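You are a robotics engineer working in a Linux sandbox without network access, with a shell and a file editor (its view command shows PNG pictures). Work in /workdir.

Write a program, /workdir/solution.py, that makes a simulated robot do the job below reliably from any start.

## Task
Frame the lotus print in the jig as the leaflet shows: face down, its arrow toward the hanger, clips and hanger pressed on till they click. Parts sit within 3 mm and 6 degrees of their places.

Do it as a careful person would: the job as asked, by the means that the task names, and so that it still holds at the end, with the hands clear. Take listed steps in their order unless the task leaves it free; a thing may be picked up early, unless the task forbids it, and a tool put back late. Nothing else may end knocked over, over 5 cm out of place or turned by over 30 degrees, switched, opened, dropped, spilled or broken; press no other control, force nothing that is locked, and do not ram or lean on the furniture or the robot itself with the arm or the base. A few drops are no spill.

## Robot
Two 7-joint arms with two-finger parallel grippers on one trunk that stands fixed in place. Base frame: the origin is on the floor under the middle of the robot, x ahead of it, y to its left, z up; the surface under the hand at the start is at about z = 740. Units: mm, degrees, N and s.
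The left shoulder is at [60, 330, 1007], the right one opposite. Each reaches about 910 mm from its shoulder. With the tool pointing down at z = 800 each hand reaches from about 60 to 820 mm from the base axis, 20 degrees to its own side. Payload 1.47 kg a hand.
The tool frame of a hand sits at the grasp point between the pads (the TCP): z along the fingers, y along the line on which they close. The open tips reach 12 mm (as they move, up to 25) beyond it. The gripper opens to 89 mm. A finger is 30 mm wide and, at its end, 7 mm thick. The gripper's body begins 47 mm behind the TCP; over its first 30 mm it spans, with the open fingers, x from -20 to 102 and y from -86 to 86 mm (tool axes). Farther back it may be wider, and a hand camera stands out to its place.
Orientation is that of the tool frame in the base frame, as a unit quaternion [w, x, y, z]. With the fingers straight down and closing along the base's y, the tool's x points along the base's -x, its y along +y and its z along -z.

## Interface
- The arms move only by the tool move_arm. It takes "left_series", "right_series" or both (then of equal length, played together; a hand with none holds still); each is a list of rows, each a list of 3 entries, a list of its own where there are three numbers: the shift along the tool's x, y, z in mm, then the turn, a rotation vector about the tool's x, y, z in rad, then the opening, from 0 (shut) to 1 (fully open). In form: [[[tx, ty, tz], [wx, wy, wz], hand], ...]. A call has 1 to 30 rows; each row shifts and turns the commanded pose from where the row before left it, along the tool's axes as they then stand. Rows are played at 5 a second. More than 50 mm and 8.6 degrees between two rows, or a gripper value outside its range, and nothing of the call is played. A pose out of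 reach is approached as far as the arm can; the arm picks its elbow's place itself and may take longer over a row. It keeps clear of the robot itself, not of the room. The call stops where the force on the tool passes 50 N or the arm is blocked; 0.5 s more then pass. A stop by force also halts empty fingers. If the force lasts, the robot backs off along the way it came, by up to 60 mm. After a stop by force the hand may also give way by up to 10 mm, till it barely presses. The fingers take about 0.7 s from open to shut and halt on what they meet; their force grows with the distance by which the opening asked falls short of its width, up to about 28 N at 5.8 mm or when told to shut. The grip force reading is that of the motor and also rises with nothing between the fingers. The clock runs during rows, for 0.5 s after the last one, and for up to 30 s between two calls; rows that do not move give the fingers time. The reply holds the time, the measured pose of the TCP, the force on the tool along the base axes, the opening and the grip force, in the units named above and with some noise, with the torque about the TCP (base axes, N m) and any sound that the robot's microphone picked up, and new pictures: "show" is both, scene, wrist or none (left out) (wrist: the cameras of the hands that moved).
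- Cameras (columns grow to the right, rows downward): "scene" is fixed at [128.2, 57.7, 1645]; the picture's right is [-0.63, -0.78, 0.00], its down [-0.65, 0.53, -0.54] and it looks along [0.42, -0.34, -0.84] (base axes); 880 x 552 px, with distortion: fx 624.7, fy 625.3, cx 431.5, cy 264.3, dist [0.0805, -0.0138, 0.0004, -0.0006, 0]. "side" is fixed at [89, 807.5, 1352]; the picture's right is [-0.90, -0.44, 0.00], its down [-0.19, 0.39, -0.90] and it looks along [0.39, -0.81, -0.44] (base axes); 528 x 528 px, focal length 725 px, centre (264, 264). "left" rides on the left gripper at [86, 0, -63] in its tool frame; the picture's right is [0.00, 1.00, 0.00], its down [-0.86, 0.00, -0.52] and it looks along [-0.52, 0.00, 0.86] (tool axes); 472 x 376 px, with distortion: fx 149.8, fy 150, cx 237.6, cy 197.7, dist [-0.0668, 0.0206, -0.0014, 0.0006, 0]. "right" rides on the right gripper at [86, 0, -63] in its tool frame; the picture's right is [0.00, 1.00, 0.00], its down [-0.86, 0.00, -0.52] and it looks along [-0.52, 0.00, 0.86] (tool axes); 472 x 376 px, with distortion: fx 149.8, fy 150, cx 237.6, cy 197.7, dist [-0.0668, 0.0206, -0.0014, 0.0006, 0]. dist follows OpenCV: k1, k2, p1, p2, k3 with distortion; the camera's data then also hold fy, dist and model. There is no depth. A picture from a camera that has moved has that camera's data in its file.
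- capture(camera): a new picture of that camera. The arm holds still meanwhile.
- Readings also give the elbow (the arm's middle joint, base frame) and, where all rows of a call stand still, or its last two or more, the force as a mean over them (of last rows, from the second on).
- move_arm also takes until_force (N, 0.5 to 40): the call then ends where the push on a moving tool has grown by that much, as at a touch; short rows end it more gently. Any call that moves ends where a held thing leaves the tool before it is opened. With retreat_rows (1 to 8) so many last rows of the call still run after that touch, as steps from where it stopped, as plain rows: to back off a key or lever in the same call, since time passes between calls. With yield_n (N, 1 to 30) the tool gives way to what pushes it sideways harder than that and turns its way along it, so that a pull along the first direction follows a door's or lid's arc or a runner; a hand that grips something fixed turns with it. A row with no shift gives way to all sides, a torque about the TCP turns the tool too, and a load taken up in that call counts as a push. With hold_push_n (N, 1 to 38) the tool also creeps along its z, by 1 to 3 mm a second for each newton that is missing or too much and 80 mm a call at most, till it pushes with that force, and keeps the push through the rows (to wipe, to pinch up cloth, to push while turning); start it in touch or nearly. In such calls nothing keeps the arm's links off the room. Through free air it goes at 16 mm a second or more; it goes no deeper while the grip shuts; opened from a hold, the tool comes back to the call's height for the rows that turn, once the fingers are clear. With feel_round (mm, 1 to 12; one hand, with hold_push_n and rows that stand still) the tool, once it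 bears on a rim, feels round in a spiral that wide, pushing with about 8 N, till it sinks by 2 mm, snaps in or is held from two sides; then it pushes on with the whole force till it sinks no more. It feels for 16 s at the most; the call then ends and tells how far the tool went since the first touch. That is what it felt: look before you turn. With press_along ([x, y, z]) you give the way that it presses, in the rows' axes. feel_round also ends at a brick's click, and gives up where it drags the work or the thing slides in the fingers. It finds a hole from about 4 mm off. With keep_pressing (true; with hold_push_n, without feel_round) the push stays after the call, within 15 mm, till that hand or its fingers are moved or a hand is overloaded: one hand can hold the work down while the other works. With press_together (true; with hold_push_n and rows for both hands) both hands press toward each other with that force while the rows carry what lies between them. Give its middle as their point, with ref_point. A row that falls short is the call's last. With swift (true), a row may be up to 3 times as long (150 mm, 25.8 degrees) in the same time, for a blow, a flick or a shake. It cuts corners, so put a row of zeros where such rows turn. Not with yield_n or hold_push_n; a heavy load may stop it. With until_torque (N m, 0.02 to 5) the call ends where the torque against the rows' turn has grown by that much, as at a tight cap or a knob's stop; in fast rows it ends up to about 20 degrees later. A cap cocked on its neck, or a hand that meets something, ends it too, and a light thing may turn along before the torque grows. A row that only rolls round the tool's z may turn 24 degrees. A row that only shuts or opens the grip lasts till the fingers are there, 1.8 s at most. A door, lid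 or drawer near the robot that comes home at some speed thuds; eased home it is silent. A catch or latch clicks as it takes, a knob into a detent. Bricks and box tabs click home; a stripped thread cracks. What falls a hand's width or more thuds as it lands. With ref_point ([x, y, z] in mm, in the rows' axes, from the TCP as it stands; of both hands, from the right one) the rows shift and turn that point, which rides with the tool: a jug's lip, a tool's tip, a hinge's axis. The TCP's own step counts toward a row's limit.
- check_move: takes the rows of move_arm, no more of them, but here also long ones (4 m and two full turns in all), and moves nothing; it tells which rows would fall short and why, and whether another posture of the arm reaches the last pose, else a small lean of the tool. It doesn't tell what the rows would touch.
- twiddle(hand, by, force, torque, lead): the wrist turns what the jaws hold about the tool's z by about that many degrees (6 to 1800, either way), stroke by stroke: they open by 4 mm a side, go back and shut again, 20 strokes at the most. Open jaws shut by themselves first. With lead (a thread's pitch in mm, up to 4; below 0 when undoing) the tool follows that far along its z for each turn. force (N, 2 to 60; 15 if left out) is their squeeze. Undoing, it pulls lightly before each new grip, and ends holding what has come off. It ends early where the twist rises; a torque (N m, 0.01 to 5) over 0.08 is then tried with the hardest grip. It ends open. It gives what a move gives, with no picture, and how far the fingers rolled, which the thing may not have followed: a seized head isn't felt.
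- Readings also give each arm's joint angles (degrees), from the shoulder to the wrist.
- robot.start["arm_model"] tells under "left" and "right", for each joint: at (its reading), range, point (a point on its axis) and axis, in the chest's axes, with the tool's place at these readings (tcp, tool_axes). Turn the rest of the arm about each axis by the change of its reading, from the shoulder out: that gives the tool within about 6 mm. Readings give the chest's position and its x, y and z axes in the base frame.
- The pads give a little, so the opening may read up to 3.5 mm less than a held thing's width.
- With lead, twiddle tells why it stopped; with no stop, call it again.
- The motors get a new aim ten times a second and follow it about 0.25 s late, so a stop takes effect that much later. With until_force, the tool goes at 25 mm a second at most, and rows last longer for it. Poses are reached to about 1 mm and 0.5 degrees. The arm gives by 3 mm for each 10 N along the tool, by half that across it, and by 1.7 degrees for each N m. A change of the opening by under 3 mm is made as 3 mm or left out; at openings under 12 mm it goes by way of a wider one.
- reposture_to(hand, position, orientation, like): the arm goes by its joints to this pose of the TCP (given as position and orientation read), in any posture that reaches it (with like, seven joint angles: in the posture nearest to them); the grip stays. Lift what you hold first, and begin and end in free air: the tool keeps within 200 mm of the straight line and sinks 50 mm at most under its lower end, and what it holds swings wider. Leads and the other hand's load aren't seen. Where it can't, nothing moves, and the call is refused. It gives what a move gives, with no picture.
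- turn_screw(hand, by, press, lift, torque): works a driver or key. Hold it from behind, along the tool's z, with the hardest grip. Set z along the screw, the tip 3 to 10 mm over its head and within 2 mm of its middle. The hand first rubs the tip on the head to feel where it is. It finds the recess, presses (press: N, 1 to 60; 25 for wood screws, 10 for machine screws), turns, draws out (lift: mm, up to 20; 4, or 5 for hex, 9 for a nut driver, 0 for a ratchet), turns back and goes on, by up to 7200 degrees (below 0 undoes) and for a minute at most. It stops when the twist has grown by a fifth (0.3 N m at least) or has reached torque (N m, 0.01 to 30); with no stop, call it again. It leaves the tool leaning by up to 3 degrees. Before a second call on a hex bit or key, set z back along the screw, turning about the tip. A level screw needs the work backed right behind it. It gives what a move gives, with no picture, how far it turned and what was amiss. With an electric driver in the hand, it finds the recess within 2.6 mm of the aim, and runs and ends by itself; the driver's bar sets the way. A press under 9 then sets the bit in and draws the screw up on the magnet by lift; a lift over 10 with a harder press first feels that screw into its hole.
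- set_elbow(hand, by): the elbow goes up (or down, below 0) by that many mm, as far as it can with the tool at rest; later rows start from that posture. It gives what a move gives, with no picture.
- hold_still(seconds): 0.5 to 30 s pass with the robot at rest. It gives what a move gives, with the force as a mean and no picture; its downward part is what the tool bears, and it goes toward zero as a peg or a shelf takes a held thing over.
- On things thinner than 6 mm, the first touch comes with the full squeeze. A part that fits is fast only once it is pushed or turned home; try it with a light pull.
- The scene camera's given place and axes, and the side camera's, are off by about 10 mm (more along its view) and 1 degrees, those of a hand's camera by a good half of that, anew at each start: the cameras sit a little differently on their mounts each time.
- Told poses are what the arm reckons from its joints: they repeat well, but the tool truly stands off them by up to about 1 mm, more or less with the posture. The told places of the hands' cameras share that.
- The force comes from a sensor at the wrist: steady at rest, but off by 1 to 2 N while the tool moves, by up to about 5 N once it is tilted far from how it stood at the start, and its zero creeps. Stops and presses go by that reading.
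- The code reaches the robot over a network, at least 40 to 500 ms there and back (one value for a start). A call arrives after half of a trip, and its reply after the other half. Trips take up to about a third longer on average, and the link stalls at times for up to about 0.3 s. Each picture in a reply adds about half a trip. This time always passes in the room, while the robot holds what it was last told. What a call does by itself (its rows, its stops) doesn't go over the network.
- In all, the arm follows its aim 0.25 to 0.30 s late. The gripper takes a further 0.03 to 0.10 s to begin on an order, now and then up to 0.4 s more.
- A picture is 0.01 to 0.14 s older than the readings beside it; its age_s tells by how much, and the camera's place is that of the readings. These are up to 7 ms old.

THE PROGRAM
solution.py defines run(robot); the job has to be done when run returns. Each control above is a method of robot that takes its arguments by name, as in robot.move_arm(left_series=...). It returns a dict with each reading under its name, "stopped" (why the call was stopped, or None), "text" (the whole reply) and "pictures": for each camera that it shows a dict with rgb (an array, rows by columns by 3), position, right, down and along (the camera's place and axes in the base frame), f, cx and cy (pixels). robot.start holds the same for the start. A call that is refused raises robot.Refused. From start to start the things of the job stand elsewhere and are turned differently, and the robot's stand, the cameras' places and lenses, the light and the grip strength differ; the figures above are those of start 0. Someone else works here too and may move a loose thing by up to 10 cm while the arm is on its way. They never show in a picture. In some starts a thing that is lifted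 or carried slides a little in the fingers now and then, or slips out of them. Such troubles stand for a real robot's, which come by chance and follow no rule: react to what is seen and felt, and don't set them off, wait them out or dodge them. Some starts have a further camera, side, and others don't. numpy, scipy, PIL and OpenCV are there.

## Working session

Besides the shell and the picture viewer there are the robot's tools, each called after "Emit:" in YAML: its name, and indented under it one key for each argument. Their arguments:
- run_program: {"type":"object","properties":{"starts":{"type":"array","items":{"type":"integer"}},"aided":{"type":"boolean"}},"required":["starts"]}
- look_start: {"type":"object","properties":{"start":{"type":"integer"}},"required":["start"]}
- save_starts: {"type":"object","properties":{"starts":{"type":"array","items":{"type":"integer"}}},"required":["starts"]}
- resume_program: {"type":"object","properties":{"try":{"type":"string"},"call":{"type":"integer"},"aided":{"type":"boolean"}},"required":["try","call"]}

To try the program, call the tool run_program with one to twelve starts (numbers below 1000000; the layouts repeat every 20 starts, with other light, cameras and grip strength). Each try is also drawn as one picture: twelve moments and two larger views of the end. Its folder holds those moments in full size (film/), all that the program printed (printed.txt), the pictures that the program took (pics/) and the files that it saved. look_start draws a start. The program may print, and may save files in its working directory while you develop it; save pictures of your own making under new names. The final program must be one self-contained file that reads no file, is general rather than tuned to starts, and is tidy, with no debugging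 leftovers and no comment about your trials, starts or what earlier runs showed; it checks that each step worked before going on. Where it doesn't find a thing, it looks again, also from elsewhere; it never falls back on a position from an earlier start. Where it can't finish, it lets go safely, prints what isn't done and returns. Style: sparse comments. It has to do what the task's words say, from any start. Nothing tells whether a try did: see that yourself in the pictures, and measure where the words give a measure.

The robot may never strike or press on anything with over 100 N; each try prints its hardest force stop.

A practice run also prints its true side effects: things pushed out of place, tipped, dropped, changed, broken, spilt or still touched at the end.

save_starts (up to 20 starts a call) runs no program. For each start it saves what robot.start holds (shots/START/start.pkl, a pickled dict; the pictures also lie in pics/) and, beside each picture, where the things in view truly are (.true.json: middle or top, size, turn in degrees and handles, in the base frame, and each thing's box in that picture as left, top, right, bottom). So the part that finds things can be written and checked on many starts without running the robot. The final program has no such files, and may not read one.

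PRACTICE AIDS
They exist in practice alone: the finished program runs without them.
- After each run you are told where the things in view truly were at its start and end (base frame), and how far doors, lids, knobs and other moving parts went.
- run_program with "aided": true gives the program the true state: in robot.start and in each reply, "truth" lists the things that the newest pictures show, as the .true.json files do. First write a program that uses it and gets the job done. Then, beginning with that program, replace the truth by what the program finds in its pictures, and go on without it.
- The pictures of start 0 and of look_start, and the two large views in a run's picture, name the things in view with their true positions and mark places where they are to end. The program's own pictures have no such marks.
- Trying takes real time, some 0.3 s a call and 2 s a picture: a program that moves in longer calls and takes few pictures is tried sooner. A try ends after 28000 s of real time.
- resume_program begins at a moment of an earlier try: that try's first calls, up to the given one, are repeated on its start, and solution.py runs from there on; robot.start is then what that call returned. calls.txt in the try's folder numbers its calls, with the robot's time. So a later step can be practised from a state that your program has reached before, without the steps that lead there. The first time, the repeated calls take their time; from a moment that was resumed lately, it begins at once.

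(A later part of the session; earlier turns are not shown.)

```bash
cd /workdir; cat src/p5_grasp.py; cat src/p3_arm.py
```

```text
Grip = collections.namedtuple("Grip", "tool in_hand width opening direct", defaults=(True,))


class Thing:
    def __init__(self, kind, body, T):
        self.kind, self.body, self.T = kind, body, T
        self.grip = self.in_hand = None

    @property
    def middle(self):
        return apply(self.T, self.body.corners.mean(0))


def bar_grip(offset, side, pitch, depth):
    """Tool pose in a bar's axes that has the pads' lowest corner at an offset along it and a depth under its top."""
    T = hand((0, 0, 0), side, pitch)
    corner = apply(T, (-15 * np.sign(pitch), 0, tip_reach(BAR_WIDTH)))
    return shift(*(np.array([offset, BAR_WIDTH / 2, BAR_HEIGHT - depth]) - corner)) @ T


def bar_grips(bar, seat, relief):
    """Yields the grips, best first, with room for the hand both where the bar lies and at its seat."""
    half = bar.body.corners[:, 0].max()
    options = []
    for side, forward, pitch, depth in itertools.product((0, 180), np.arange(40 - half, half - 39, 12), (0, 10, -10, 20, -20), (9, 6.5)):
        G = bar_grip(forward * (1 if side else -1), side, pitch, depth)
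        hard = max(strain(bar.T @ G), strain(shift(z=40) @ bar.T @ G), strain(seat @ G))
        if hard < 1:
            cost = abs(forward - max(half - 95, 0)) / 30 + abs(pitch) / 8 + 4 * hard + 9 - depth
            options += [(cost, G, 11), (cost + 2, G, 6)]
    for _, G, play in sorted(options, key=lambda item: item[0]):
        if min(relief.hand_gap(bar.T @ G, BAR_WIDTH + play, play // 5), relief.hand_gap(seat @ G, BAR_WIDTH + 6, 1)) > 0.7:
            yield Grip(bar.T @ G, inv(G), BAR_WIDTH, BAR_WIDTH + play)


def bar_pushes(bar, relief, ground):
    """Yields (start, end, the bar's pose afterwards) for pushes of the shut fingers on an end of a bar, along it or across it."""
    half, foot, level = bar.body.corners[:, 0].max(), bar_foot(bar.body), flat(*bar.T[:3, 3], yaw_of(bar.T))
    moves = [((end * (half - 14), y), -end * X, distance) for end in (1, -1) for y in (14, 4, 24, -8) for distance in (45, 90)]
    moves += [((end * (half - inset), 14), side * Y, distance) for end in (1, -1) for side in (1, -1) for inset in (32, 14, 0) for distance in (25, 45, 80)]
    for (x, y), way, distance in moves:
        pivot = level @ shift(-0.41 * half * np.sign(x), 14)
        swing = pivot @ turn(Z * np.degrees(np.arctan(way[1] * distance / (x + 0.41 * half * np.sign(x))))) @ inv(pivot)
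        way, after = level[:3, :3] @ way, swing @ shift(*level[:3, 0] * way[0] * distance) @ bar.T
        if ground.gap(line(bar.T, after, 10), foot, 0).min() < min(ground.gap(bar.T, foot, 0), 0) - 2:
            continue
        for yaw in bearing(way) + np.array([90, 270, 0, 180]):
            T = hand(apply(bar.T, (x, y, BAR_HEIGHT)) + Z * (tip_reach(0) - 8), yaw)
            start = next(U for U in (shift(*-back * way) @ T for back in itertools.count(0, 2)) if bar.body.distance(bar.T, apply(U, finger_points(0))).min() > 3.5)
            end = shift(*(distance + 4) * way) @ start
            if max(strain(start), strain(end)) < 0.9 and relief.hand_gap(line(start, end, 4), 0, 2).min() > 1:
                yield start, end, after
                break


def sheet_grips(sheet, relief, can_lay):
    """Yields the face grips, best first, of a sheet that lies or leans anyhow; each with the lift that turns it to the pads."""
    thick, options = THICK[sheet.kind], []
    for (E, half), (other, _) in zip(SHEET_EDGES, SHEET_EDGES[2:] + SHEET_EDGES[:2]):
        edge = sheet.T @ E
        up = np.copysign(1, edge[2, 1])
        for along, yaw, bite, angle, clear in itertools.product(np.arange(-4, 5) * (half - 24) / 4, (0, 180), (13, 9), range(0, 46, 9), (11, 5, 2.5)):
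            T = edge @ shift(along) @ turn(X * -up * angle) @ hand((0, up * (13 - clear - thick / 2), tip_reach(26) - bite), yaw)
            in_hand = inv(E @ hand((along, 0, tip_reach(thick) - bite), yaw))
            if tilt_of(T) > 116:
                risen = sheet.T @ other @ turn(X * up * angle) @ inv(other) @ inv(in_hand)
                cost = angle / 9 + abs(along) / 25 + 9 / clear + (13 - bite) / 2 + 2 * (half < 70) + max(130 - tilt_of(T), 0) / 5
                options.append((cost + 4 * strain(T), Grip(T, in_hand, thick, 26), risen))
    for _, grip, risen in sorted(options, key=lambda item: item[0]):
        way = [grip.tool @ shift(z=-back) for back in (0, 12, 30)]
        if (strain(grip.tool) < 1 and relief.gap(way, finger_points(26), 2).min() > 1.5
                and relief.gap(way, housing_points(26), 4).min() > 4 and can_lay(grip.in_hand)):
            yield grip, risen


def edge_push(sheet, E, half, distance, relief):
    """Start and end of a push of the shut fingers on an edge of a lying sheet, or None."""
    edge = sheet.T @ E
    way = unit(-edge[:3, 2] * (1, 1, 0))
    for along, flip in itertools.product((0, 0.35, -0.35, 0.6, -0.6), (90, -90)):
        point = apply(edge, (along * half, 0, 0))
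        T = hand(point - 13 * way + Z * (tip_reach(0) - 5), bearing(way) + flip)
        poses = [shift(*way * step) @ T for step in np.arange(0, distance + 7, 3)]
        lift = max(-relief.gap(poses, finger_points(0), 1).min(), 0)
        if lift < 5.5 + THICK[sheet.kind] / 4 and strain(T) < 0.8 and relief.gap(poses, housing_points(0), 4).min() + lift > 4:
            return shift(z=lift) @ T, shift(*way * (distance + 6) + lift * Z) @ T
    return None


def pinches(part, lane):
    """Ways to pinch a small part, in its axes: the closing line, the width and where the pads can bear."""
    square = np.array(list(itertools.product(np.linspace(-6, 6, 5), repeat=2)))
    if part.kind == "key":
        flanks = [(x, 0, z) for x in (-9, 9) for z in np.linspace(-6, 6, 5)]
        askew = lane @ part.T[:3, :3]
        return [(X, 18, np.insert(square, 0, 0, 1)), (Y, 12, np.array(flanks)), (Z, 12, np.insert(square * (1.4, 0.7), 2, 0, 1)),
                (askew, round(np.ptp(part.body.corners @ askew)) + 0.5, np.outer(np.linspace(-6, 6, 5), part.T[2, :3]))]
    end, hub = part.body.corners[:, 0].max(), np.outer(np.linspace(-7, 7, 8), Z)
    return [(apply(turn(Z * angle), Y), 14, hub) for angle in range(0, 180, 15)] + [
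        (Z, 14, np.c_[np.r_[disc(0, 0, 6.5, 12), disc(0, 0, 3, 6)], np.zeros(18)]),
        (X, end + 7, np.array([((end - 7) / 2, y, -6) for y in (-2, 0, 2)]))]


def pad_faces(width):
    x, z = np.meshgrid(np.linspace(-15.5, 15.5, 17), tip_reach(width) - np.arange(0, 20, 2.0))
    return np.concatenate([np.c_[x.ravel(), np.full(x.size, side * width / 2), z.ravel()] for side in (1, -1)])


def tipping(kind, in_hand):
    """The tool pitch at which to set a held part down, and its tilt from upright then."""
    pitches = np.arange(-20, 66, 2.5)
    up = in_hand[0, 2] * np.sin(np.radians(pitches)) - in_hand[2, 2] * np.cos(np.radians(pitches))
    tilts = np.degrees(np.arccos(np.clip(abs(up) if kind == "key" else up, -1, 1)))
    best = (tilts + 0.05 * abs(pitches)).argmin()
    return pitches[best], tilts[best]


def is_upright(part):
    return min(tilt_of(part.T), 180 - tilt_of(part.T) if part.kind == "key" else 180) < 8


def pinch_options(part, relief, lane):
    """Yields (cost, tool pose, the part's pose in the hand, width, whether the pads hold it true)."""
    for axis, width, patch in pinches(part, lane):
        across, patch = part.T[:3, :3] @ axis, apply(part.T, patch)
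        for y, pitch in itertools.product((across, -across) if abs(across[2]) < 0.36 else (), (0, 12, -12, 24, -24, 36)):
            R = np.eye(4)
            R[:3, 0] = unit(np.cross(y, -Z))
            R[:3, 1:3] = np.c_[y, np.cross(R[:3, 0], y)]
            R = R @ turn(Y * pitch)
            local = apply(inv(R), patch)
            for roll in (0, 9, -9, 18, -18) if part.kind == "key" else (0,):
                middle = shift(*patch.mean(0))
                rolled = middle @ R @ turn(X * roll) @ inv(middle @ R)
                near = rolled @ middle @ R @ shift(z=-32)
                hard = strain(near)
                if hard >= 1 or relief.gap([near @ shift(x) for x in (-13, 0, 13)], housing_points(width), 0).max() < 0:
                    continue
                for slide, bite in itertools.product((0, 3, -3, 6, -6, 9, -9, 13, -13, 17, -17), (3, 4.5, 6, 8, 10, 12)):
                    x, tip = local[:, 0].mean() - slide, local[:, 2].min() + bite
                    inset = np.minimum(tip - local[:, 2], 15 - abs(local[:, 0] - x))
                    if inset.max() < 2.5 + abs(roll) / 6:
                        continue
                    true = part.kind != "key" or width == 18 or np.ptp(local[inset > 0.5][:, ::2], axis=0).max() > 13
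                    T = R @ shift(x, local[:, 1].mean(), tip - tip_reach(width))
                    cost = (abs(pitch) + abs(slide) + 4 * abs(roll)) / 12 + 3 * hard + 9 / inset.max() + 12 * (inset.max() < 3.5)
                    yield cost + 2 * (width > 20) + 12 * abs(y[2]) + 2 * (not true) + (width == 12), rolled @ T, inv(T) @ part.T, width, true


def part_grips(part, relief, lane, can_seat):
    """Yields the grips of a small part, best first: those that let it be seated at once, then those that let it be set upright."""
    options = []
    for cost, T, in_hand, width, true in pinch_options(part, relief, lane):
        pitch, tilt = tipping(part.kind, in_hand)
        down, corners = turn(Y * pitch)[2, :3], np.array([(x, 0, tip_reach(width)) for x in (-15, 15)])
        sticks_out = (apply(in_hand, part.body.corners) @ down).max() - (corners @ down).max()
        direct = bool(true and is_upright(part) and sticks_out > 4.5)
        detour = 10 + max(3 - sticks_out, 0) / 2 + (tilt / 10 if tilt < 33 else 12 + min(max(tilt - 60, 0) / 3, 14))
        for tight, margin, play in (0, 3, 8), (3, 2, 8), (25, 1, 5):
            grip = Grip(T, in_hand, width, width + play, True)
            options += [(cost + tight, margin, grip)] * direct + [(cost + tight + detour, margin, grip._replace(direct=False))]
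    for _, margin, grip in sorted(options, key=lambda item: item[0]):
        if (relief.gap(grip.tool, finger_points(grip.opening), margin) > min(margin, 1.5)
                and relief.gap([grip.tool @ shift(z=-back) for back in (0, 12, 30)], housing_points(grip.opening), 4).min() > 4
                and part.body.distance(grip.in_hand, pad_faces(grip.width + 4)).min() > 1.3 and (not grip.direct or can_seat(grip.in_hand))):
            yield grip
def wire_points(prisms, spacing):
    body = Body(prisms)
    a, b = body.corners[body.edges.T]
    return np.concatenate([np.linspace(p, q, int(np.linalg.norm(q - p) / spacing) + 2) for p, q in zip(a, b)])


WIRES = {kind: wire_points(body.prisms, 3) for kind, body in PARTS.items()}


@functools.lru_cache(64)
def finger_points(width):
    y, z = width / 2, tip_reach(width)
    blade = [(x, y + out, z - up) for out, up in ((0, 0), (3.5, 0), (7, 0), (0, 8), (7, 8), (0, 20), (7, 20)) for x in np.linspace(-15.5, 15.5, 9)]
    rib = [(x, y + 14, z - up) for up in (12, 24) for x in (-7.5, 0, 7.5)]
    return np.concatenate(both_sides([np.array(blade + rib)]))


HOUSING = wire_points([box(-21, 21, -46, 46, -78, -47), box(-28, 28, -44, 44, -95, -70), prism(disc(0, 0, 40, 8), -150, -85),
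                       box(68, 104, -18, 18, -85, -46), box(38, 76, -8, 8, -135, -78), box(-55, -28, -17, 17, -120, -77),
                       prism(disc(0, 0, 62, 8), -380, -150)], 11)


@functools.lru_cache(64)
def housing_points(width):
    y, z = width / 2, tip_reach(width)
    links = [(y + 14, z - 32), (y + 18, z - 40), (y + 26, z - 47), (y + 34, z - 54), (y + 42, z - 62), (y + 42, z - 75)]
    return np.r_[HOUSING, [(x, side * y, z) for y, z in links for side in (1, -1) for x in (-18, -6, 6, 18)]]


class Relief:
    """Height map of a scene, for checking how far things stay above it."""
    CORNER, SIZE = np.array([100.0, -1100.0]), (900, 1600)

    def __init__(self, scene, table):
        self.maps = {0: np.full(self.SIZE, table, np.float32)}
        prisms = [apply(T, V) for body, T in scene for V in body.prisms]
        for V in sorted(prisms, key=lambda V: V[:, 2].max()):
            hull = cv2.convexHull((V[:, :2] - self.CORNER)[:, ::-1].round().astype(np.int32))
            cv2.fillConvexPoly(self.maps[0], hull, float(max(V[:, 2].max(), table)))

    def height(self, points, margin=0):
        if margin not in self.maps:
            self.maps[margin] = cv2.dilate(self.maps[0], cv2.getStructuringElement(cv2.MORPH_ELLIPSE, (2 * margin + 1,) * 2))
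        i, j = np.moveaxis((np.asarray(points)[..., :2] - self.CORNER + 0.5).astype(int), -1, 0)
        return self.maps[margin][i.clip(0, self.SIZE[0] - 1), j.clip(0, self.SIZE[1] - 1)]

    def resting(self, T, foot):
        """Where a thing that is about at pose T comes to rest on the points of its foot."""
        level = flat(*T[:2, 3], 0, yaw_of(T))
        plane = linprog([1, *foot.mean(0)[:2]], -np.c_[np.ones(len(foot)), foot[:, :2]], -self.height(apply(level, foot)), bounds=(None, None)).x
        return level @ shift(z=plane[0]) @ turn(np.degrees(np.arctan([plane[2], -plane[1], 0])))

    def gap(self, poses, points, margin):
        """For each pose, the least height of its points over whatever lies within a margin of them."""
        poses = np.asarray(poses)
        placed = points @ np.swapaxes(poses[..., :3, :3], -1, -2) + poses[..., None, :3, 3]
        return (placed[..., 2] - self.height(placed, margin)).min(-1)

    def hand_gap(self, poses, width, margin=8, load=None):
        points = np.r_[finger_points(width), housing_points(width)]
        return self.gap(poses, points if load is None else np.r_[points, load], margin)


def heading(T):
    return bearing(T[:3, 3] - SHOULDER)


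def yaw_and_lean(T):
    """Splits a tool pose into a yaw and a tilt (a rotation vector in tool axes)."""
    axis = np.cross(-Z, T[:3, 2])
    lean = axis / max(np.linalg.norm(axis), 1e-9) * (180 - tilt_of(T))
    upright = turn(-lean) @ T
    return bearing(-upright[:, 0]), lean @ upright[:3, :3]


def forearm(T):
    """About how the forearm points, in tool axes, with the elbow up."""
    wrist = apply(T, -330 * Z) - SHOULDER
    slope = np.radians(np.clip(8 + 0.016 * np.hypot(*wrist[:2]) + 0.165 * wrist[2], 10, 100))
    return (np.sin(slope) * unit(wrist * (1, 1, 0)) - np.cos(slope) * Z) @ T[:3, :3]


def wrist_turn(T):
    """About what the last joint reads at this pose; it ends near 175 either way."""
    return -bearing(forearm(T))


def strain(T):
    """0 for a pose that is easy for the arm, 1 at the end of its reach or where its wrist is wound up or straight."""
    wrist, bend = apply(T, -330 * Z) - SHOULDER, np.degrees(np.arccos(forearm(T)[2]))
    return max(0, (abs(wrist_turn(T)) - 130) / 32, (np.linalg.norm(wrist) - 660) / 65, (330 - np.hypot(*wrist[:2])) / 100, (26 - bend) / 14)


def reading_pose(reply, side):
    w, x, y, z = reply[side + "_orientation"]
    T = shift(*reply[side + "_position"])
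    T[:3, :3] = Rotation.from_quat([x, y, z, w]).as_matrix()
    return T


def rows_for(start, poses, opening):
    steps = [inv(a) @ b for a, b in zip([start] + poses[:-1], poses)]
    return [[D[:3, 3].tolist(), np.radians(rotvec_of(D)).tolist(), opening] for D in steps]


def line(start, end, step=45.0, degrees=8.0):
    D = inv(start) @ end
    n = int(max(np.linalg.norm(D[:3, 3]) / step, np.linalg.norm(rotvec_of(D)) / degrees)) + 1
    return [start @ shift(*D[:3, 3] * k / n) @ turn(rotvec_of(D) * k / n) for k in range(1, n + 1)]


class Arm:
    """The right arm. Every move is reckoned from the measured pose."""

    def __init__(self, robot):
        self.robot, self.asked, self.held, self.clicked, self.failed, self.zero = robot, WIDE, None, False, [], np.zeros(3)
        self.lens = {"told": MOUNT.copy(), "mount": MOUNT, "gain": np.ones(3, np.float32)}
        self.read(robot.start)

    def read(self, reply):
        self.reply, self.pose = reply, reading_pose(reply, "right")
        self.width, self.force = reply["right_grip_width"], np.array(reply["right_ft_force"])
        self.clicked |= any(sound in str(reply.get("heard")) for sound in ("snap", "click"))
        if self.held and ("left the tool" in str(reply["stopped"]) or self.width < self.held.grip / 3):
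            thing, self.held = self.held, None
            thing.T = self.pose @ thing.in_hand
            raise Lost(thing, "slipped out of the fingers")

    def call(self, control, **arguments):
        try:
            self.read(getattr(self.robot, control)(**arguments))
        except self.robot.Refused as refusal:
            raise Trouble(f"{control} was refused: {refusal}") from None

    def play(self, poses, settle=0, look=False, **options):
        """Plays poses as rows. Gives a view if asked to look, else whether a force stopped the call."""
        poses = list(poses) or [self.pose]
        rows = rows_for(self.pose, poses + poses[-1:] * settle, float(np.clip(self.asked / WIDE, 0, 1)))
        for i in range(0, len(rows), 30):
            show = {"show": "wrist"} if look and i + 30 >= len(rows) else {}
            self.call("move_arm", right_series=rows[i:i + 30], **show, **options)
            if self.reply["stopped"]:
                break
        if look:
            shown = self.reply.get("pictures") or {}
            return View(shown["right"], self.pose, self.width, self.lens) if "right" in shown else self.look()
        return bool(self.reply["stopped"])

    def load(self):
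        return apply(self.held.in_hand, wire_points(self.held.body.prisms, 12)) if self.held else None

    def look(self):
        reply = self.robot.capture(camera="right")
        self.clicked |= "snap" in str(reply.get("heard"))
        return View(reply["pictures"]["right"], self.pose, self.width, self.lens)

    def move(self, T, step=45.0, settle=1, **options):
        return self.play(line(self.pose, T, step), settle, **options)

    def rise(self, height, step=45.0, **options):
        return self.move(shift(z=height) @ self.pose, step, **options)

    def jaws(self, width, **options):
        self.asked = width
        return self.play([], 1, **options)

    def touch(self, *way, force=2.0, step=1.5):
        """Goes slowly through some poses till the push has grown by the force; tells whether it did."""
        legs = list(zip((self.pose,) + way, way))
        step = max(step, sum(np.linalg.norm((b - a)[:3, 3]) for a, b in legs) / (29 - len(legs)))
        return self.play([T for a, b in legs for T in line(a, b, step)], 1, until_force=force)

    def reach(self, *way, force=3.0, step=3.0):
        """Like touch, for a way that should be free: goes on after a stop that does not repeat. Tells whether it got through."""
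        for _ in range(4):
            before = self.pose
            if not self.touch(*way, force=force, step=step) or np.linalg.norm((self.pose - way[-1])[:3, 3]) < 2:
                return True
            if np.linalg.norm((self.pose - before)[:3, 3]) < 2.5:
                break
            way = way[-1:]
        return False

    def push(self, limit):
        """Pushes straight down, little by little, till a click or the force limit; then eases off."""
        inward = unit((SHOULDER - self.pose[:3, 3]) * (1, 1, 0))
        for i in range(int(limit / 2)):
            load = self.force - self.zero
            if self.clicked or load[2] > limit:
                break
            self.move(shift(*0.13 * load * (1, 1, 0) + (2 if i else 3.5) * (0.3 * inward - Z)) @ self.pose)
            log('push', self.pose[:3, 3], self.force - self.zero, self.clicked)  #dbg
        self.move(shift(*(self.force - self.zero) * (0.13, 0.13, 0.4)) @ self.pose)

    def route(self, T, height, pace):
        """Poses up to a height, across and down to T. The wrist turns the way that it can go, and far only while upright."""
        (yaw0, lean0), (yaw1, lean1) = yaw_and_lean(self.pose), yaw_and_lean(T)
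        yaw0 += 360 * round((180 + heading(self.pose) - self.reply["right_joint angles"][6] - yaw0) / 360)
        yaw1 += 360 * round((180 + heading(T) - wrist_turn(T) - yaw1) / 360)
        a, b = np.r_[self.pose[:2, 3], max(self.pose[2, 3], height), yaw0, lean0], np.r_[T[:2, 3], max(T[2, 3], height), yaw1, lean1]
        upright = [np.r_[c[:4], 0, 0, 0] for c in (a, b) if np.linalg.norm(c[4:]) > 20 and abs(yaw1 - yaw0) > 25]
        stops = [a]
        for c in upright + [b]:
            n = int(max(np.linalg.norm((c - stops[-1])[:3]) / 90, np.linalg.norm((c - stops[-1])[3:]) / 18) / pace) + 1
            stops += list(np.linspace(stops[-1], c, n + 1)[1:])
        across = [hand(c[:3], c[3]) @ turn(c[4:]) for c in stops]
        up = line(self.pose, across[0], 45 * pace) if a[2] > self.pose[2, 3] else []
        return up, across[1:], (line(across[-1], T, 45 * pace) if b[2] > T[2, 3] else [])

    def raise_elbow(self):
        reach = unit(apply(self.pose, -330 * Z) - SHOULDER)
        elbow = np.array(self.reply["right_elbow"]) - SHOULDER
        if abs(unit(elbow - elbow @ reach * reach) @ unit(np.cross(Z, reach))) > 0.5:
            self.call("set_elbow", hand="right", by=250)

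    def unwind(self):
        """Brings the arm back to its usual posture, high over the table."""
        self.rise(max(1080 - self.pose[2, 3], 0), 20)
        self.move(shift(*(np.array([450, -280, 1080]) - self.pose[:3, 3])) @ self.pose, 25)
        self.call("reposture_to", hand="right", position=[450, -280, 1080], orientation=[0, 1, 0, 0], like=[0, -15, 0, 115, 0, 80, 5])

    def travel(self, T, relief, width=None, settle=2, **options):
        """Goes to T at the lowest height that keeps the hand and its load clear."""
        widths, load = {self.width, self.width if width is None else width}, self.load()
        for again in False, True:
            if again or self.reply["right_joint angles"][5] < 0:
                self.unwind()
            elif relief.hand_gap(self.pose, self.width, 3, load) > 4:
                self.raise_elbow()
            for height in np.arange(min(self.pose[2, 3], T[2, 3]), 1200, 12):
                up, across, down = self.route(T, height, 0.42 if self.held else 1.0)
                dense = [U for a, b in zip(([self.pose] + up)[-1:] + across, across) for U in line(a, b, 12)]
                if all(relief.hand_gap(dense, w, 8, load).min() > 7 for w in widths):
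                    break
            else:
                raise Trouble("there is no free way for the hand")
            if width is not None and up and abs(width - self.asked) > 3:
                self.play(up)
                up = []
            self.asked = self.asked if width is None else width
            result = self.play(up + up[-1:] + across + (across[-1:] + down if down else []), settle, swift=not self.held, **options)
            if np.linalg.norm((self.pose - T)[:3, 3]) < 8 and np.linalg.norm(rotvec_of(inv(T) @ self.pose)) < 4:
                return result
        raise Trouble("the arm does not get where it should")

    def take(self, thing, grip):
        """Comes down on a thing from close above and shuts the fingers on it."""
        if not self.reach(grip.tool, force=4):
            self.failed.append(grip.tool)
            raise Lost(thing, "has something in its way")
        self.jaws(0)
        off = (inv(self.pose) @ grip.tool)[:3, 3]
        log('take', thing.kind, grip.width, self.width, off, self.force)  #dbg
        least = max(grip.width - 4.2, grip.width / 3) if grip.direct else grip.width / 3
        if not least < self.width < grip.width + (2 if grip.direct else 4):
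            self.failed.append(grip.tool)
            self.jaws(grip.opening)
            raise Lost(thing, "was missed by the fingers")
        self.held, thing.grip, thing.in_hand = thing, grip.width, shift(off[0], 0, off[2]) @ grip.in_hand

    def is_new(self, tool, reach=7):
        """Whether a tool pose is unlike those that have failed."""
        return not any(np.linalg.norm((T - tool)[:3, 3]) < reach and np.linalg.norm(rotvec_of(inv(T) @ tool)) < 10 for T in self.failed)

    def untried(self, grips):
        return (grip for grip in grips if self.is_new(grip.tool))

    def release(self, play=6.0, **options):
        thing, self.held = self.held, None
        thing.T = self.pose @ thing.in_hand
        return self.jaws(thing.grip + play, **options)

    def park_left(self):
        """Takes the left hand out of the way, above everything on the table."""
        start = reading_pose(self.reply, "left")
        up = shift(z=max(1050 - start[2, 3], 0)) @ start
        aside = shift(400 - up[0, 3], 480 - up[1, 3]) @ up
        self.call("move_arm", left_series=rows_for(start, line(start, up) + line(up, aside), 1.0)[:30])


def viewpoint(target, yaw, height, back=0.0, pitch=0.0):
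    """Tool pose that has the camera a height over the target, and back from it on the camera's side."""
    T = hand((0, 0, 0), yaw, pitch)
    return shift(*(np.asarray(target) + apply(turn(Z * yaw), (-back, 0, height)) - (T @ MOUNT)[:3, 3])) @ T
```

```bash
cd /workdir; sed -n 225,438p src/p4_find.py
```

```text
def table_front(views, rack):
    """The x at which the table ends before the rack."""
    points = grid(shift(*rack[:2, 3], rack[2, 3] - PLATE_HEIGHT), (-330, -165), (-150, 200), 3)[::-1]
    bare = top_view(views, lambda a, b, light: ramp(-a, 0.06, 0.1), points, unseen=0.5).mean(1)
    return points[np.cumsum(bare - 0.3).argmax(), 0, 0]


def find_rack(views, jig, sheets):
    points = grid(shift(*jig[:2, 3], jig[2, 3] - JIG_FLOOR + PLATE_HEIGHT), (-330, 360), (-600, -40), 3)
    layers = [view.sample(ramp(chroma(view.image)[0], -0.09, -0.03), points) for view in views]
    layer = np.nan_to_num(np.fmin.reduce(layers), nan=0.3)
    layer[JIG_BASE.distance(jig, points) < 2] = 0
    outline = np.array(rect(-159, 159, -124, 124))
    best = match_outline(layer, points, outline, range(-30, 31, 3), 15)[0][1]
    for start in nearby(best, 6):
        rack, share, _ = fit_rack(views, start, sheets)
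        log('rack', P(start), P(rack), share)  #dbg
        if share > 0.6:
            return rack
    return None


# A sheet's colour when it lies and when it stands, and how much it covers.
SHEET_LOOKS = {"pane": ((128, 148, 156), (128, 148, 156), 0.48), "mount": ((200, 200, 170), (118, 108, 83), 1),
               "print": ((210, 218, 218), (150, 152, 150), 1), "backing": ((172, 146, 102), (101, 80, 51), 1)}


def sheet_evidence(views, name, poses, reach, scene):
    """For each pose of a sheet, how well the colours on the two sides of its edges, a reach from them, tell of it."""
    rim = np.array([apply(E, [(x, 0, side * reach) for side in (-1, 1)]) for E, half in SHEET_EDGES for x in np.arange(9 - half, half - 8, 10)])
    inside = grid(turn(X * 90), (-60, 61), (33, 94), 30)
    rim, inside = (points.reshape(-1, 3) @ np.swapaxes(poses[:, :3, :3], 1, 2) + poses[:, None, :3, 3] for points in (rim, inside))
    lit, shaded, cover = SHEET_LOOKS[name]
    colour = shaded + abs(poses[:, None, 2, 1:2]) * np.subtract(lit, shaded)

    def differ(first, second):
        ratios = np.log((first + 6) / (second + 6))
        return np.sqrt((np.diff(ratios) ** 2).sum(-1) + (0.2 * ratios.mean(-1)) ** 2)

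    total = 0
    for view in views:
        seen = view.sample(cv2.GaussianBlur(view.image, (0, 0), 0.7), rim, scene)
        inner, outer = seen[:, ::2], seen[:, 1::2]
        gain = np.minimum(differ(inner, outer), 0.2) - differ(inner, cover * colour + (1 - cover) * outer)
        total += np.nan_to_num(np.clip(gain / 0.08, -0.5, 1)).mean(1)
        if name == "pane":
            # The jig's floor looks less green through the pane.
            total -= np.nan_to_num(view.sample(ramp(-chroma(view.image)[0], 0.2, 0.24), inside)).mean(1)
    return total / len(views)


def find_sheet(views, name, starts, scene):
    """The likeliest pose of a sheet near one of many poses, and the evidence for it."""
    random, poses = np.random.default_rng(0), np.array(starts)
    poses = poses[np.argsort(-sheet_evidence(views, name, poses, 7, scene))[:50]]
    for reach in 7, 6, 5, 4, 4, 3, 3:
        steps = random.normal(0, reach, (40, 6)) * (0.45, 0.3, 0.45, 0.3, 0.25, 0.2) * (np.arange(40) > 0)[:, None]
        tries = poses[:, None] @ np.array([nudge(SHEET_MIDDLE, step) @ inv(SHEET_MIDDLE) for step in steps])
        scores = sheet_evidence(views, name, tries.reshape(-1, 4, 4), reach, scene).reshape(len(poses), -1)
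        poses = tries[np.arange(len(poses)), scores.argmax(1)]
    fits = [fit_pose(views, [SHEETS[name]], T, [2, 2, 2, 1.5, 1.5, 1.5], scene, radii=(2, 1.5, 1.2), spacing=4)[0] for T in poses[np.argsort(-scores.max(1))[:5]]]
    scores = sheet_evidence(views, name, np.array(fits), 3, scene)
    log('sheet fits', name, scores, [P(T @ inv(lying(name))) for T in fits[:3]])  #dbg
    return fits[scores.argmax()], scores.max()


def find_in_slot(views, name, rack, scene):
    """How far a sheet that stands in its slot has been slid, and the share of its outline that shows there."""
    tries = []
    for slid in range(-135, 100, 9):
        T, share, tried = fit_pose(views, [SHEETS[name]], sheet_pose(rack, name, slid), [5, 0.5, 0.3, 2.5, 0.1, 0.3], scene, radii=(4, 2.5, 1.5, 1.2), spacing=4)
        tries.append((share * tried / (tried + 15), (inv(sheet_pose(rack, name)) @ T)[0, 3]))
    log('in slot', name, np.round(sorted(tries)[::-1][:6], 2).tolist())  #dbg
    return max(tries)[::-1]


def shows_arrow(views, T, scene=()):
    """Whether the print, at pose T, shows its arrow where that belongs."""
    points = grid(T @ inv(lying("print")) @ shift(z=THICK["print"]), (22, 60), (-4, 1), 2)
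    behind = [view for view in views if apply(inv(T), view.camera[:3, 3])[1] < -25]
    return bool(behind) and top_view(behind, lambda a, b, light: ramp(a, 0.4, 0.6) * ramp(b, -0.25, -0.15), points, scene).mean() > 0.5


def is_clip(a, b, light):
    """Black, or grey where it mirrors the lamp, and darker than what is round it."""
    darker = cv2.morphologyEx(light, cv2.MORPH_BLACKHAT, np.ones((31, 31)))
    black = ramp(darker, 0.12, 0.4) * ramp(-light, -4.75, -4.35) * ramp(a, -0.15, -0.1) * ramp(-a - b, -0.5, -0.25)
    return np.maximum(black, ramp(darker, 0.08, 0.22) * ramp(-abs(a + 0.03), -0.07, -0.04) * ramp(-b, -0.05, 0))


LOOKS = {"key": lambda a, b, light: ramp(a - 0.6 * np.maximum(b, 0), 0.15, 0.45), "clip": is_clip,
         "hanger": lambda a, b, light: ramp(b - 0.6 * a, 0.3, 0.6) * ramp(b - 1.8 * a, -0.05, 0.1)}
LEAST_SURE = {"key": 0.25, "clip": 0.55, "hanger": 0.2}


def part_middle(kind):
    return np.array([{"key": 0.0, "clip": 5.0, "hanger": 8.0}[kind], 0.0, 0.0])


def spot_parts(views, kind, points, scene):
    """Places on the ground points where the views agree on this kind's colour, as (strength, point), best first."""
    layers = []
    for view in views:
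        weight = np.linalg.norm(points - view.camera[:3, 3], axis=-1) ** -1.5 * 200 ** 1.5
        layers.append((view.sample(LOOKS[kind](*chroma(view.image)), points, scene), weight))
    total = sum(np.nan_to_num(layer) * weight for layer, weight in layers)
    layer = (total / (0.15 + sum(np.isfinite(layer) * weight for layer, weight in layers))).astype(np.float32)
    step = np.linalg.norm(points[1, 0, :2] - points[0, 0, :2])
    layer = cv2.GaussianBlur(layer, (0, 0), 3 / step) - 0.6 * cv2.GaussianBlur(layer, (0, 0), 12 / step)
    found = []
    while len(found) < 8 and layer.max() > 0.15:
        at = np.unravel_index(layer.argmax(), layer.shape)
        found.append((float(layer[at]), points[at]))
        layer[np.linalg.norm((points - points[at])[..., :2], axis=-1) < (13 if kind == "key" else 19)] = 0
    return found


def attitudes(kind):
    """The ways in which a small part may lie, as (rotation, how unusual that is)."""
    if kind == "key":
        level = [(0, 0), (90, 0), (0, 90)]
        tipped = [(30, 0), (60, 0)] + [(roll, 25) for roll in range(0, 180, 30)] + [(roll, 55) for roll in range(0, 180, 45)]
    else:
        level = [(0, 0), (180, 0), (90, 0), (-90, 0)]
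        tipped = [(0, 22), (0, -22), (180, 35), (180, -25), (0, -75), (0, 75)]
        tipped += [(side * roll, pitch) for side in (1, -1) for roll, pitch in ((90, 28), (90, -28), (45, 0), (135, 0))]
    return [(turn(Z * yaw) @ turn(Y * pitch) @ turn(X * roll), odd)
            for odd, ways in ((0, level), (1, tipped)) for roll, pitch in ways
            for yaw in range(0, 180 if kind == "key" and not odd else 360, 20 if odd else 12)]


class Patch:
    """The piece of a picture round a point, as evidence per pixel for a small part of one kind."""

    def __init__(self, view, kind, point, scene):
        self.view, self.body = view, PARTS[kind]
        distance = np.linalg.norm(point - view.camera[:3, 3])
        self.size = int(np.ptp(view.project(point + 26 * np.r_[np.eye(3), -np.eye(3)]), axis=0).max()) + 1
        self.slack = self.size // 4
        self.corner = view.project(point).round() - self.size // 2
        uv = self.corner + np.stack(np.meshgrid(*[np.arange(-self.slack, self.size + self.slack)] * 2), -1)
        a, b, light = chroma(view.image)
        feature = {"key": a, "clip": -light, "hanger": b}[kind]
        slope = np.array(np.gradient(feature))
        slope /= np.sqrt((slope ** 2).sum(0) + 0.05 ** 2)
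        layer = 2 * LOOKS[kind](a, b, light) - 1 - 3 * (np.gradient(slope[0], axis=0) + np.gradient(slope[1], axis=1))
        layer = cv2.remap(np.where(view.blind(2), 0, layer).astype(np.float32), *uv.astype(np.float32).transpose(2, 0, 1), cv2.INTER_NEAREST)
        rays = view.rays(uv[::2, ::2])
        hidden = np.min([body.depth(view.seen(T), rays) for body, T in scene] + [np.full(len(rays), np.inf)], 0) < distance - 10
        hidden = cv2.resize(hidden.reshape(len(uv[::2]), -1).astype(np.uint8), layer.shape, interpolation=cv2.INTER_NEAREST)
        self.layer = layer * (cv2.dilate(hidden, np.ones((3, 3))) == 0)
        self.to_camera = inv(view.camera)

    def silhouette(self, T):
        mask = np.zeros((3 * self.size,) * 2, np.uint8)
        uv = (((self.view.pixels(apply(self.to_camera @ T, self.body.corners)) - self.corner) * 3 + 1) * 8).astype(np.int32)
        for corners in np.split(uv, np.cumsum([len(V) for V in self.body.prisms])[:-1]):
            cv2.fillConvexPoly(mask, cv2.convexHull(corners), 255, shift=3)
        return cv2.resize(mask, (self.size,) * 2, interpolation=cv2.INTER_AREA).astype(np.float32) / 255

    def evidence(self, T):
        """Evidence for pose T, the area of it that is in sight and its whole area."""
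        mask, layer = self.silhouette(T), self.layer[self.slack:-self.slack, self.slack:-self.slack]
        return np.array([(mask * layer).sum(), mask[layer != 0].sum(), mask.sum()])


def find_part(views, kind, point, scene, ground):
    """Pose of a small part near a point, and how sure that is (about 1 at best)."""
    views = [view for view in views if view.shows(point, scene)]
    views = sorted(views, key=lambda view: np.linalg.norm(view.camera[:3, 3] - point))[:4]
    patches = [Patch(view, kind, point, scene) for view in views]
    if not patches:
        return None, 0.0
    across = np.arange(-11, 11.1)
    shifts = np.array(list(itertools.product(across, across, (-4.5, -1.5, 1.5, 4.5)))).reshape(len(across), -1, 3)
    moved = [(view.project(point + shifts) - view.project(point) + patch.slack).astype(np.float32) for view, patch in zip(views, patches)]
    tries = []
    for R, odd in attitudes(kind):
        T = shift(*point) @ R @ shift(*-part_middle(kind))
        score = sum(cv2.remap(cv2.matchTemplate(patch.layer, patch.silhouette(T), cv2.TM_CCORR), uv[..., 0], uv[..., 1], cv2.INTER_LINEAR)
                    for patch, uv in zip(patches, moved))
        tries.append((score.max() * (1 - 0.01 * odd), odd, shift(*shifts.reshape(-1, 3)[score.argmax()]) @ T))
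    tries.sort(key=lambda item: -item[0])
    results = []
    for _, odd, T in [item for item in tries if item[1]][:5] + [item for item in tries if not item[1]][:4]:
        for spread in (10, 10), (0.01, 8 if kind != "key" and abs(T[2, 2]) < 0.5 else 0.01):
            U = fit_lying(views, kind, T, scene, spread)
            evidence, shown, area = np.array([patch.evidence(U) for patch in patches]).T
            points, weight = apply(U, WIRES[kind]), shown / (area + 1)
            gap = min((points[:, 2] - ground.height(points, 1)).min(), 8)
            usual = not odd and spread[0] < 1
            sure = np.clip(evidence / (shown + 1), -1, 1.3) @ weight / (weight.sum() + 0.5)
            results.append((evidence.sum() * (1 + 0.03 * usual - 0.03 * np.clip(gap - 1.5, 0, 6)), sure, usual, U))
            if odd:
                break
    _, sure, usual, T = max(results, key=lambda item: item[0])
    middle, points = T[:3, 3], apply(T, WIRES[kind])
    gap = points[:, 2].min() - ground.height(middle)
    drop = gap if -3.7 < gap < (7 if usual else 3.7) else min(points[:, 2].min() - ground.height(points).min(), 1)
    sight = middle - np.mean([view.camera[:3, 3] for view in views], 0)
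    T = shift(*-sight / sight[2] * drop) @ T
    log('part', kind, P(T), sure, gap)  #dbg
    return T, sure


def fit_lying(views, kind, T, scene, spread):
    """Edge fit of a small part that turns freely about the vertical, and by the spreads about its level axes."""
    level = flat(*T[:3, 3], yaw_of(T))

    def place(x):
        return nudge(level, x) @ inv(level) @ T

    x, _, _ = fit(views, lambda x, view: [(PARTS[kind], view.seen(place(x)))], [3, 3, 3, *spread, 12], scene, (3, 2, 1.5), 2)
    return place(x)
```

```bash
cd /workdir; sed -n 1,224p src/p4_find.py; cat dev/sec.sh dev/v1.py
```

```text
def ramp(value, low, high):
    return np.clip((value - low) / (high - low), 0, 1)


def top_view(views, colour_test, points, scene=(), unseen=0.0):
    return pooled([view.sample(colour_test(*chroma(view.image)), points, scene) for view in views], unseen)


def rough_mount(views):
    """Shift of the camera on its mount, from where the dark open fingers stand in the pictures."""
    lightest = np.log(np.max([view.rgb.max(2) for view in views], 0) + 10.0).astype(np.float32)
    view, T = views[0], inv(MOUNT)
    points, uv, normals = view.outline(view.pads, T, [(view.knuckles, T)], 6)
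    across = np.arange(-20, 21, 1.6)
    shifts = np.array(list(itertools.product(across, across, np.arange(-32, 33, 1.6))))
    uv = view.pixels(apply(T, points) - shifts[:, None]).astype(np.float32)
    outer, inner = (cv2.remap(lightest, *(uv + s * normals.astype(np.float32)).transpose(2, 0, 1), cv2.INTER_LINEAR,
                              borderMode=cv2.BORDER_REPLICATE) for s in (2.5, -2.5))
    return shifts[np.minimum(outer - inner, 0.6).mean(1).argmax()]


def rough_jig(views, scene=()):
    """Finds the jig by the strips of green floor between its blocks."""
    points = grid(shift(z=TABLE + JIG_FLOOR * 0.7), (220, 860), (-620, 140), 2.5)
    a = pooled([view.sample(chroma(view.image)[0], points, scene) for view in views], np.nan)
    layer = np.nan_to_num(ramp(np.nanpercentile(a, 27) - a, 0.06, 0.15), nan=0.4)
    quarter = np.array([(136.9, 53.5), (118.9, 53.5), (118.9, 93.5), (78.9, 93.5), (78.9, 111.5)])
    half = np.r_[quarter, quarter[::-1] * (-1, 1)]
    outline, frame = np.r_[half, -half], rect(-LONG, LONG, -SHORT, SHORT)
    best = match_outline(layer, points, outline, range(-45, 46, 3), 12, frame)[0][1]
    score, T = match_outline(layer, points, outline, yaw_of(best) + np.arange(-2, 2.1), 12, frame)[0]
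    log('rough jig', P(T), score)  #dbg
    return T @ shift(z=JIG_FLOOR * 0.3) if score > 0.45 else None


def nearby(T, reach):
    """A pose, then others round it, as starts for a fit."""
    return [T] + [T @ shift(*(reach * np.array(d))) for d in ((1, 1), (-1, -1), (1, -1), (-1, 1), (2, 0), (-2, 0), (0, 2), (0, -2))]


def fit_camera_and_jig(views):
    """Finds the camera's mount, its colour gain and the jig together; returns the jig, or None."""
    lens, offset = views[0].lens, rough_mount([view for view in views if view.width > WIDE - 4])
    lens["told"][:3, 3] = np.mean([(inv(view.reading) @ view.told)[:3, 3] for view in views], 0)
    lens["mount"] = MOUNT @ shift(*offset)
    rough = rough_jig(views)

    def model(x, view):
        C = inv(nudge(MOUNT, x))
        T = C @ inv(view.tool) @ nudge(jig, x[6:])
        return [(JIG_BASE, T), (JIG_BLOCKS, T), (view.pads, C), (view.knuckles, C)]

    for jig in nearby(rough, 2.5) if rough is not None else ():
        x = np.r_[offset, np.zeros(9)]
        for radii, spacing in ((6, 5, 4), 8), ((3, 2, 1.5, 1.2), 4):
            x, share, _ = fit(views, model, [8, 8, 12, 1, 1, 1, 5, 5, 3, 0.02, 0.02, 2], (), radii, spacing, x, passive=1)
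        log('calibrate', x, share)  #dbg
        if min(share[0], share[2]) > 0.75:
            lens["mount"], jig = nudge(MOUNT, x), nudge(jig, x[6:])
            table = grid(jig @ shift(z=-JIG_FLOOR), (150, 185), (-110, 110), 4)
            colour = np.nanmedian([view.sample(view.rgb, table) for view in views], axis=(0, 1, 2))
            lens["gain"] = (np.array([130, 150, 153]) / colour).astype(np.float32)
            return jig
    return None


def fit_jig(views, jig, scene, radii):
    return fit_pose(views, [JIG_BASE, JIG_BLOCKS], jig, [4, 4, 0.01, 0.01, 0.01, 2], scene, radii=radii, spacing=4)


def is_bar(a, b, light):
    return ramp(a, 0.08, 0.18) * ramp(a - b, -0.16, -0.06)


def bar_outline(half):
    return np.array([(-half, 0), (half, 0), (half - 31, 31), (31 - half, 31)]) - (0, 15)


def fit_bar(views, body, T, scene=(), radii=(5, 3, 2, 1.5, 1.2)):
    return fit_pose(views, [body], T, [5, 5, 1, 1, 0.3, 3], scene, radii=radii, spacing=3)


def find_bars(views, jig, halves):
    """The loose bars beside the jig, as (half length, pose), of those that are wanted."""
    points = grid(shift(*jig[:2, 3], jig[2, 3] - JIG_FLOOR + BOARD_HEIGHT + 10), (-290, 330), (40, 620), 2)
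    layer = top_view(views, is_bar, points)
    layer[JIG_BASE.distance(jig @ shift(z=-6), points * (1, 1, 0) + Z * (jig[2, 3] - 12)) < 4] = 0
    found, halves = [], list(halves)
    for _ in range(len(halves) + 2):
        if not halves:
            break
        best = match_outline(layer, points, bar_outline(SHORT), range(-40, 41, 4))[0][1]
        band = (abs(apply(inv(best), points)[..., :2]) < (170, 26)).all(-1)
        tries = []
        for half in set(halves):
            guess = match_outline(layer * band, points, bar_outline(half), yaw_of(best) + np.arange(-3, 3.1))[0][1]
            for flip in 0, 180:
                T, share, _ = fit_bar(views, BARS[half], guess @ flat(0, 0, -10, flip) @ shift(y=-15), [(BARS[h], U) for h, U in found])
                tries.append((share, half, T))
        share, half, T = max(tries, key=lambda item: item[0] + 0.06 * (item[1] == LONG))
        layer[(abs(apply(inv(T), points)[..., :2] - (0, 16)) < (half + 8, 21)).all(-1)] = 0
        log('bar', half, P(T), np.round([t[0] for t in tries], 2))  #dbg
        if share > 0.75:
            found.append((half, T))
            halves.remove(half)
    return found


def bar_foot(body, rim=0):
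    half = body.corners[:, 0].max()
    points = grid(shift(), (2 - half, half), (1 + rim, 34 - rim), 4).reshape(-1, 3)
    return points[abs(points[:, 0]) + points[:, 1] < half - 3 * rim]


def refit_bar(views, body, T, scene, tilts=True):
    """Fits a bar; gives how well its edges and its colour agree with the pictures, and its pose."""
    sigma = np.array([6, 6, 5, 10, 3, 3] if tilts else [6, 6, 0.2, 0.2, 0.1, 3])
    T = fit_pose(views, [body], T, sigma, scene, radii=(7, 5, 3, 2), spacing=4)[0]
    T, share, tried = fit_pose(views, [body], T, sigma / 3, scene, radii=(2, 1.5, 1.2), spacing=3, tinted=False)
    half = body.corners[:, 0].max()
    middle = grid(T @ shift(z=BAR_HEIGHT / 2), (28 - half, half - 27), (8, 21), 6)
    colour = top_view(views, is_bar, middle, scene, 0.5).mean()
    clash = min(other.distance(U, middle).min() for other, U in scene) < -1
    return share * min(colour + 0.3, 1) * (tried > 40) * (not clash), T


def settle_bar(views, body, T, ground, scene):
    """Like refit_bar, but takes the bar to rest on the ground, or close beside a step in it, unless the pictures speak against that."""
    score, T = refit_bar(views, body, T, scene)
    sight = apply(T, (0, 14, 8)) - np.mean([view.camera[:3, 3] for view in views], 0)
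    tries = [(score - 0.12, T)]
    for foot in bar_foot(body), bar_foot(body, 5):
        rest = ground.resting(T, foot)
        rest = ground.resting(shift(*sight / sight[2] * (rest[2, 3] - T[2, 3])) @ T, foot)
        tries.append(refit_bar(views, body, rest, scene, False))
    return max(tries, key=lambda item: item[0])


def fallen_bar_poses(views, bar, ground, scene, seats=()):
    """The likely (score, pose), best first, of a bar that may have come down anyhow near its last place."""
    half, tries = bar.body.corners[:, 0].max(), []
    for level in 16, 30:
        points = grid(shift(*bar.middle[:2], TABLE + level), (-240, 240), (-240, 240), 2)
        layer = top_view(views, is_bar, points, [(body, shift(z=level - 14) @ T) for body, T in scene if body in BARS.values()], 0.25)
        rough = match_outline(layer, points, bar_outline(half), range(0, 360, 3))[0][1]
        for flip, (aside, rim) in itertools.product((0, 180), ((0, 0), (0, 5), (7, 3), (-7, 3))):
            tries.append(refit_bar(views, bar.body, ground.resting(rough @ turn(Z * flip) @ shift(y=aside - 15), bar_foot(bar.body, rim)), scene))
    best = sorted(tries, key=lambda item: -item[0])[:3]
    tries = [settle_bar(views, bar.body, T, ground, scene) for _, T in best]
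    tries += [refit_bar(views, bar.body, seat, scene, False) for seat in seats if apart(seat[:3, 3], rough[:3, 3]) < 60]
    log('fallen bar', [(round(s, 2), P(T)) for s, T in tries])  #dbg
    return sorted((item for item in tries if item[0] > 0.55), key=lambda item: -item[0])


def pin_contrast(views, T):
    """How much the middle of a short bar stands out from its grain."""
    points = grid(T @ shift(0, PIN_INSET, BAR_HEIGHT + 3.5), (-14, 14.5), (-2.5, 3), 1)
    contrast = []
    for view in views:
        patch = view.sample(view.image, points)
        contrast.append(np.linalg.norm(patch - np.median(patch, 0), axis=2)[11:18].max())
    return np.nansum(contrast) / max(np.isfinite(contrast).sum(), 1)


def find_pin(view, foot, scene):
    """Where a brass pin stands near a point on a bar, or None."""
    points = grid(shift(*foot + 2.2 * Z), (-8, 8.1), (-8, 8.1), 0.25)
    patch = view.sample(view.image, points, scene)
    if np.isnan(patch).mean() > 0.5:
        return None
    yellow = np.nan_to_num(patch / np.nanmedian(patch, (0, 1)) @ (0.5, 0.5, -1)).astype(np.float32)
    layer = (cv2.GaussianBlur(yellow, (0, 0), 6) - cv2.GaussianBlur(yellow, (0, 0), 14))[8:-8, 8:-8]
    points = points[8:-8, 8:-8] - 2.2 * Z
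    near = np.linalg.norm(points - points[np.unravel_index(layer.argmax(), layer.shape)], axis=-1) < 3
    log('pin', layer.max())  #dbg
    return np.average(points[near], 0, np.maximum(layer - 0.8 * layer.max(), 0)[near]) if layer.max() > 0.08 else None


def find_pocket(view, T, scene):
    """Pose of a key's pocket that is about at T, or None."""
    fits = [fit_pose([view], [POCKET], start, [1.5, 1.5, 0.05, 0.01, 0.01, 0.5], scene, radii=(2.5, 2, 1.5, 1.2), spacing=1.5) for start in nearby(T, 1.2)]
    T, share, tried = max(fits, key=lambda item: item[1])
    log('pocket', share, tried)  #dbg
    return T if share > 0.55 and tried > 15 else None


def likeliest_spot(centre, dabs, bottom):
    """Where a hole near a centre is most likely hit, given earlier dabs (x, y, height); under bottom they were hits."""
    spots = grid(shift(), (-6, 6), (-4, 4), 0.1)[..., :2]
    belief = sum(weight * np.exp(-0.5 * (((spots - centre) / spread) ** 2).sum(-1)) for weight, spread in ((17, (0.6, 0.5)), (1, (1.8, 1.1))))
    for x, y, z in dabs:
        off = np.linalg.norm(spots - (x, y), axis=-1)
        hit, near = 0.9 * ramp(-off, -0.7, -0.3), ramp(-off, -1.1, -0.7)
        dipped = ramp(np.percentile(np.array(dabs)[:, 2], 70) - z, 0.2, 0.45)
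        belief *= hit + 0.002 if z < bottom else (1 - hit) * (dipped * (0.25 + near) + (1 - dipped) * (1 - 0.5 * near))
    return spots[np.unravel_index(cv2.GaussianBlur(belief, (0, 0), 3.5).argmax(), belief.shape)]


def sheet_pose(rack, name, slid=0.0):
    return rack @ shift(SHEET_X + slid, SLOTS[name])


def fit_rack(views, rack, sheets, scene=(), radii=(7, 5, 3, 2, 1.5, 1.2)):
    """Refits the rack; sheets tells how far each sheet in it has been slid along its rails."""
    opaque = [name for name in sheets if name != "pane"]

    def model(x, view):
        T = view.seen(nudge(rack, x))
        return [(PLATE, T)] + [(SHEETS[name], sheet_pose(T, name, sheets[name] + slid) @ turn(X * lean))
                               for name, (slid, lean) in zip(opaque, x[6:].reshape(-1, 2))]

    x, share, tried = fit(views, model, [6, 6, 0.01, 0.01, 0.01, 3] + [0.5, 1.5] * len(opaque), scene, radii, 4)
    return nudge(rack, x), share @ tried / max(tried.sum(), 1), tried.sum()


def room_behind(views, rack, name, scene):
    """How far a sheet can slide back over table that is seen to be bare."""
    points = grid(rack @ shift(0, SLOTS[name], -PLATE_HEIGHT), (176, 262), (-10, 11), 2)
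    bare = top_view(views, lambda a, b, light: ramp(-a, 0.04, 0.1), points, scene).mean(1) > 0.5
    return min(173 + 2 * np.r_[bare, False].argmin() - SHEET_X - SHEET_HALF, 88)


#!/bin/bash
# usage: sec.sh run start from to [every nth dab]
sed -n "/$3/,/$4/p" /workdir/runs/$1_start$2/log.txt | grep -v "~~~\|^    \|^ *^\|File \|Traceback\|^$\|\] push" | sed 's/  */ /g; s/np.float64//g; s/<run_path>.//' | awk -v k=${5:-1} '/\] dab /{n++; if(k>1 && n%k!=1) next} {print}' | cut -c1-${W:-170}
import sys; sys.path.insert(0,'/workdir/dev')
exec(open('/workdir/dev/lib.py').read())
run=sys.argv[1]; ns=[int(a) for a in sys.argv[2].split(',')]; 
V={v.n:v for v in load(run)}
if len(sys.argv)>3:
    p=[float(a) for a in sys.argv[3].split(',')]; r=int(sys.argv[4]) if len(sys.argv)>4 else 60
    ims=[]
    for n in ns:
        v=V[n]; b=around(v,p,r); im=overlay(v,[],b,s=max(1,200//r),gamma=0.8); ims.append(label(cv2.resize(im,(400,400)),n))
else: ims=[up(V[n]) for n in ns]
montage(ims,4 if len(sys.argv)>3 else 3,'/tmp/v.png')
```

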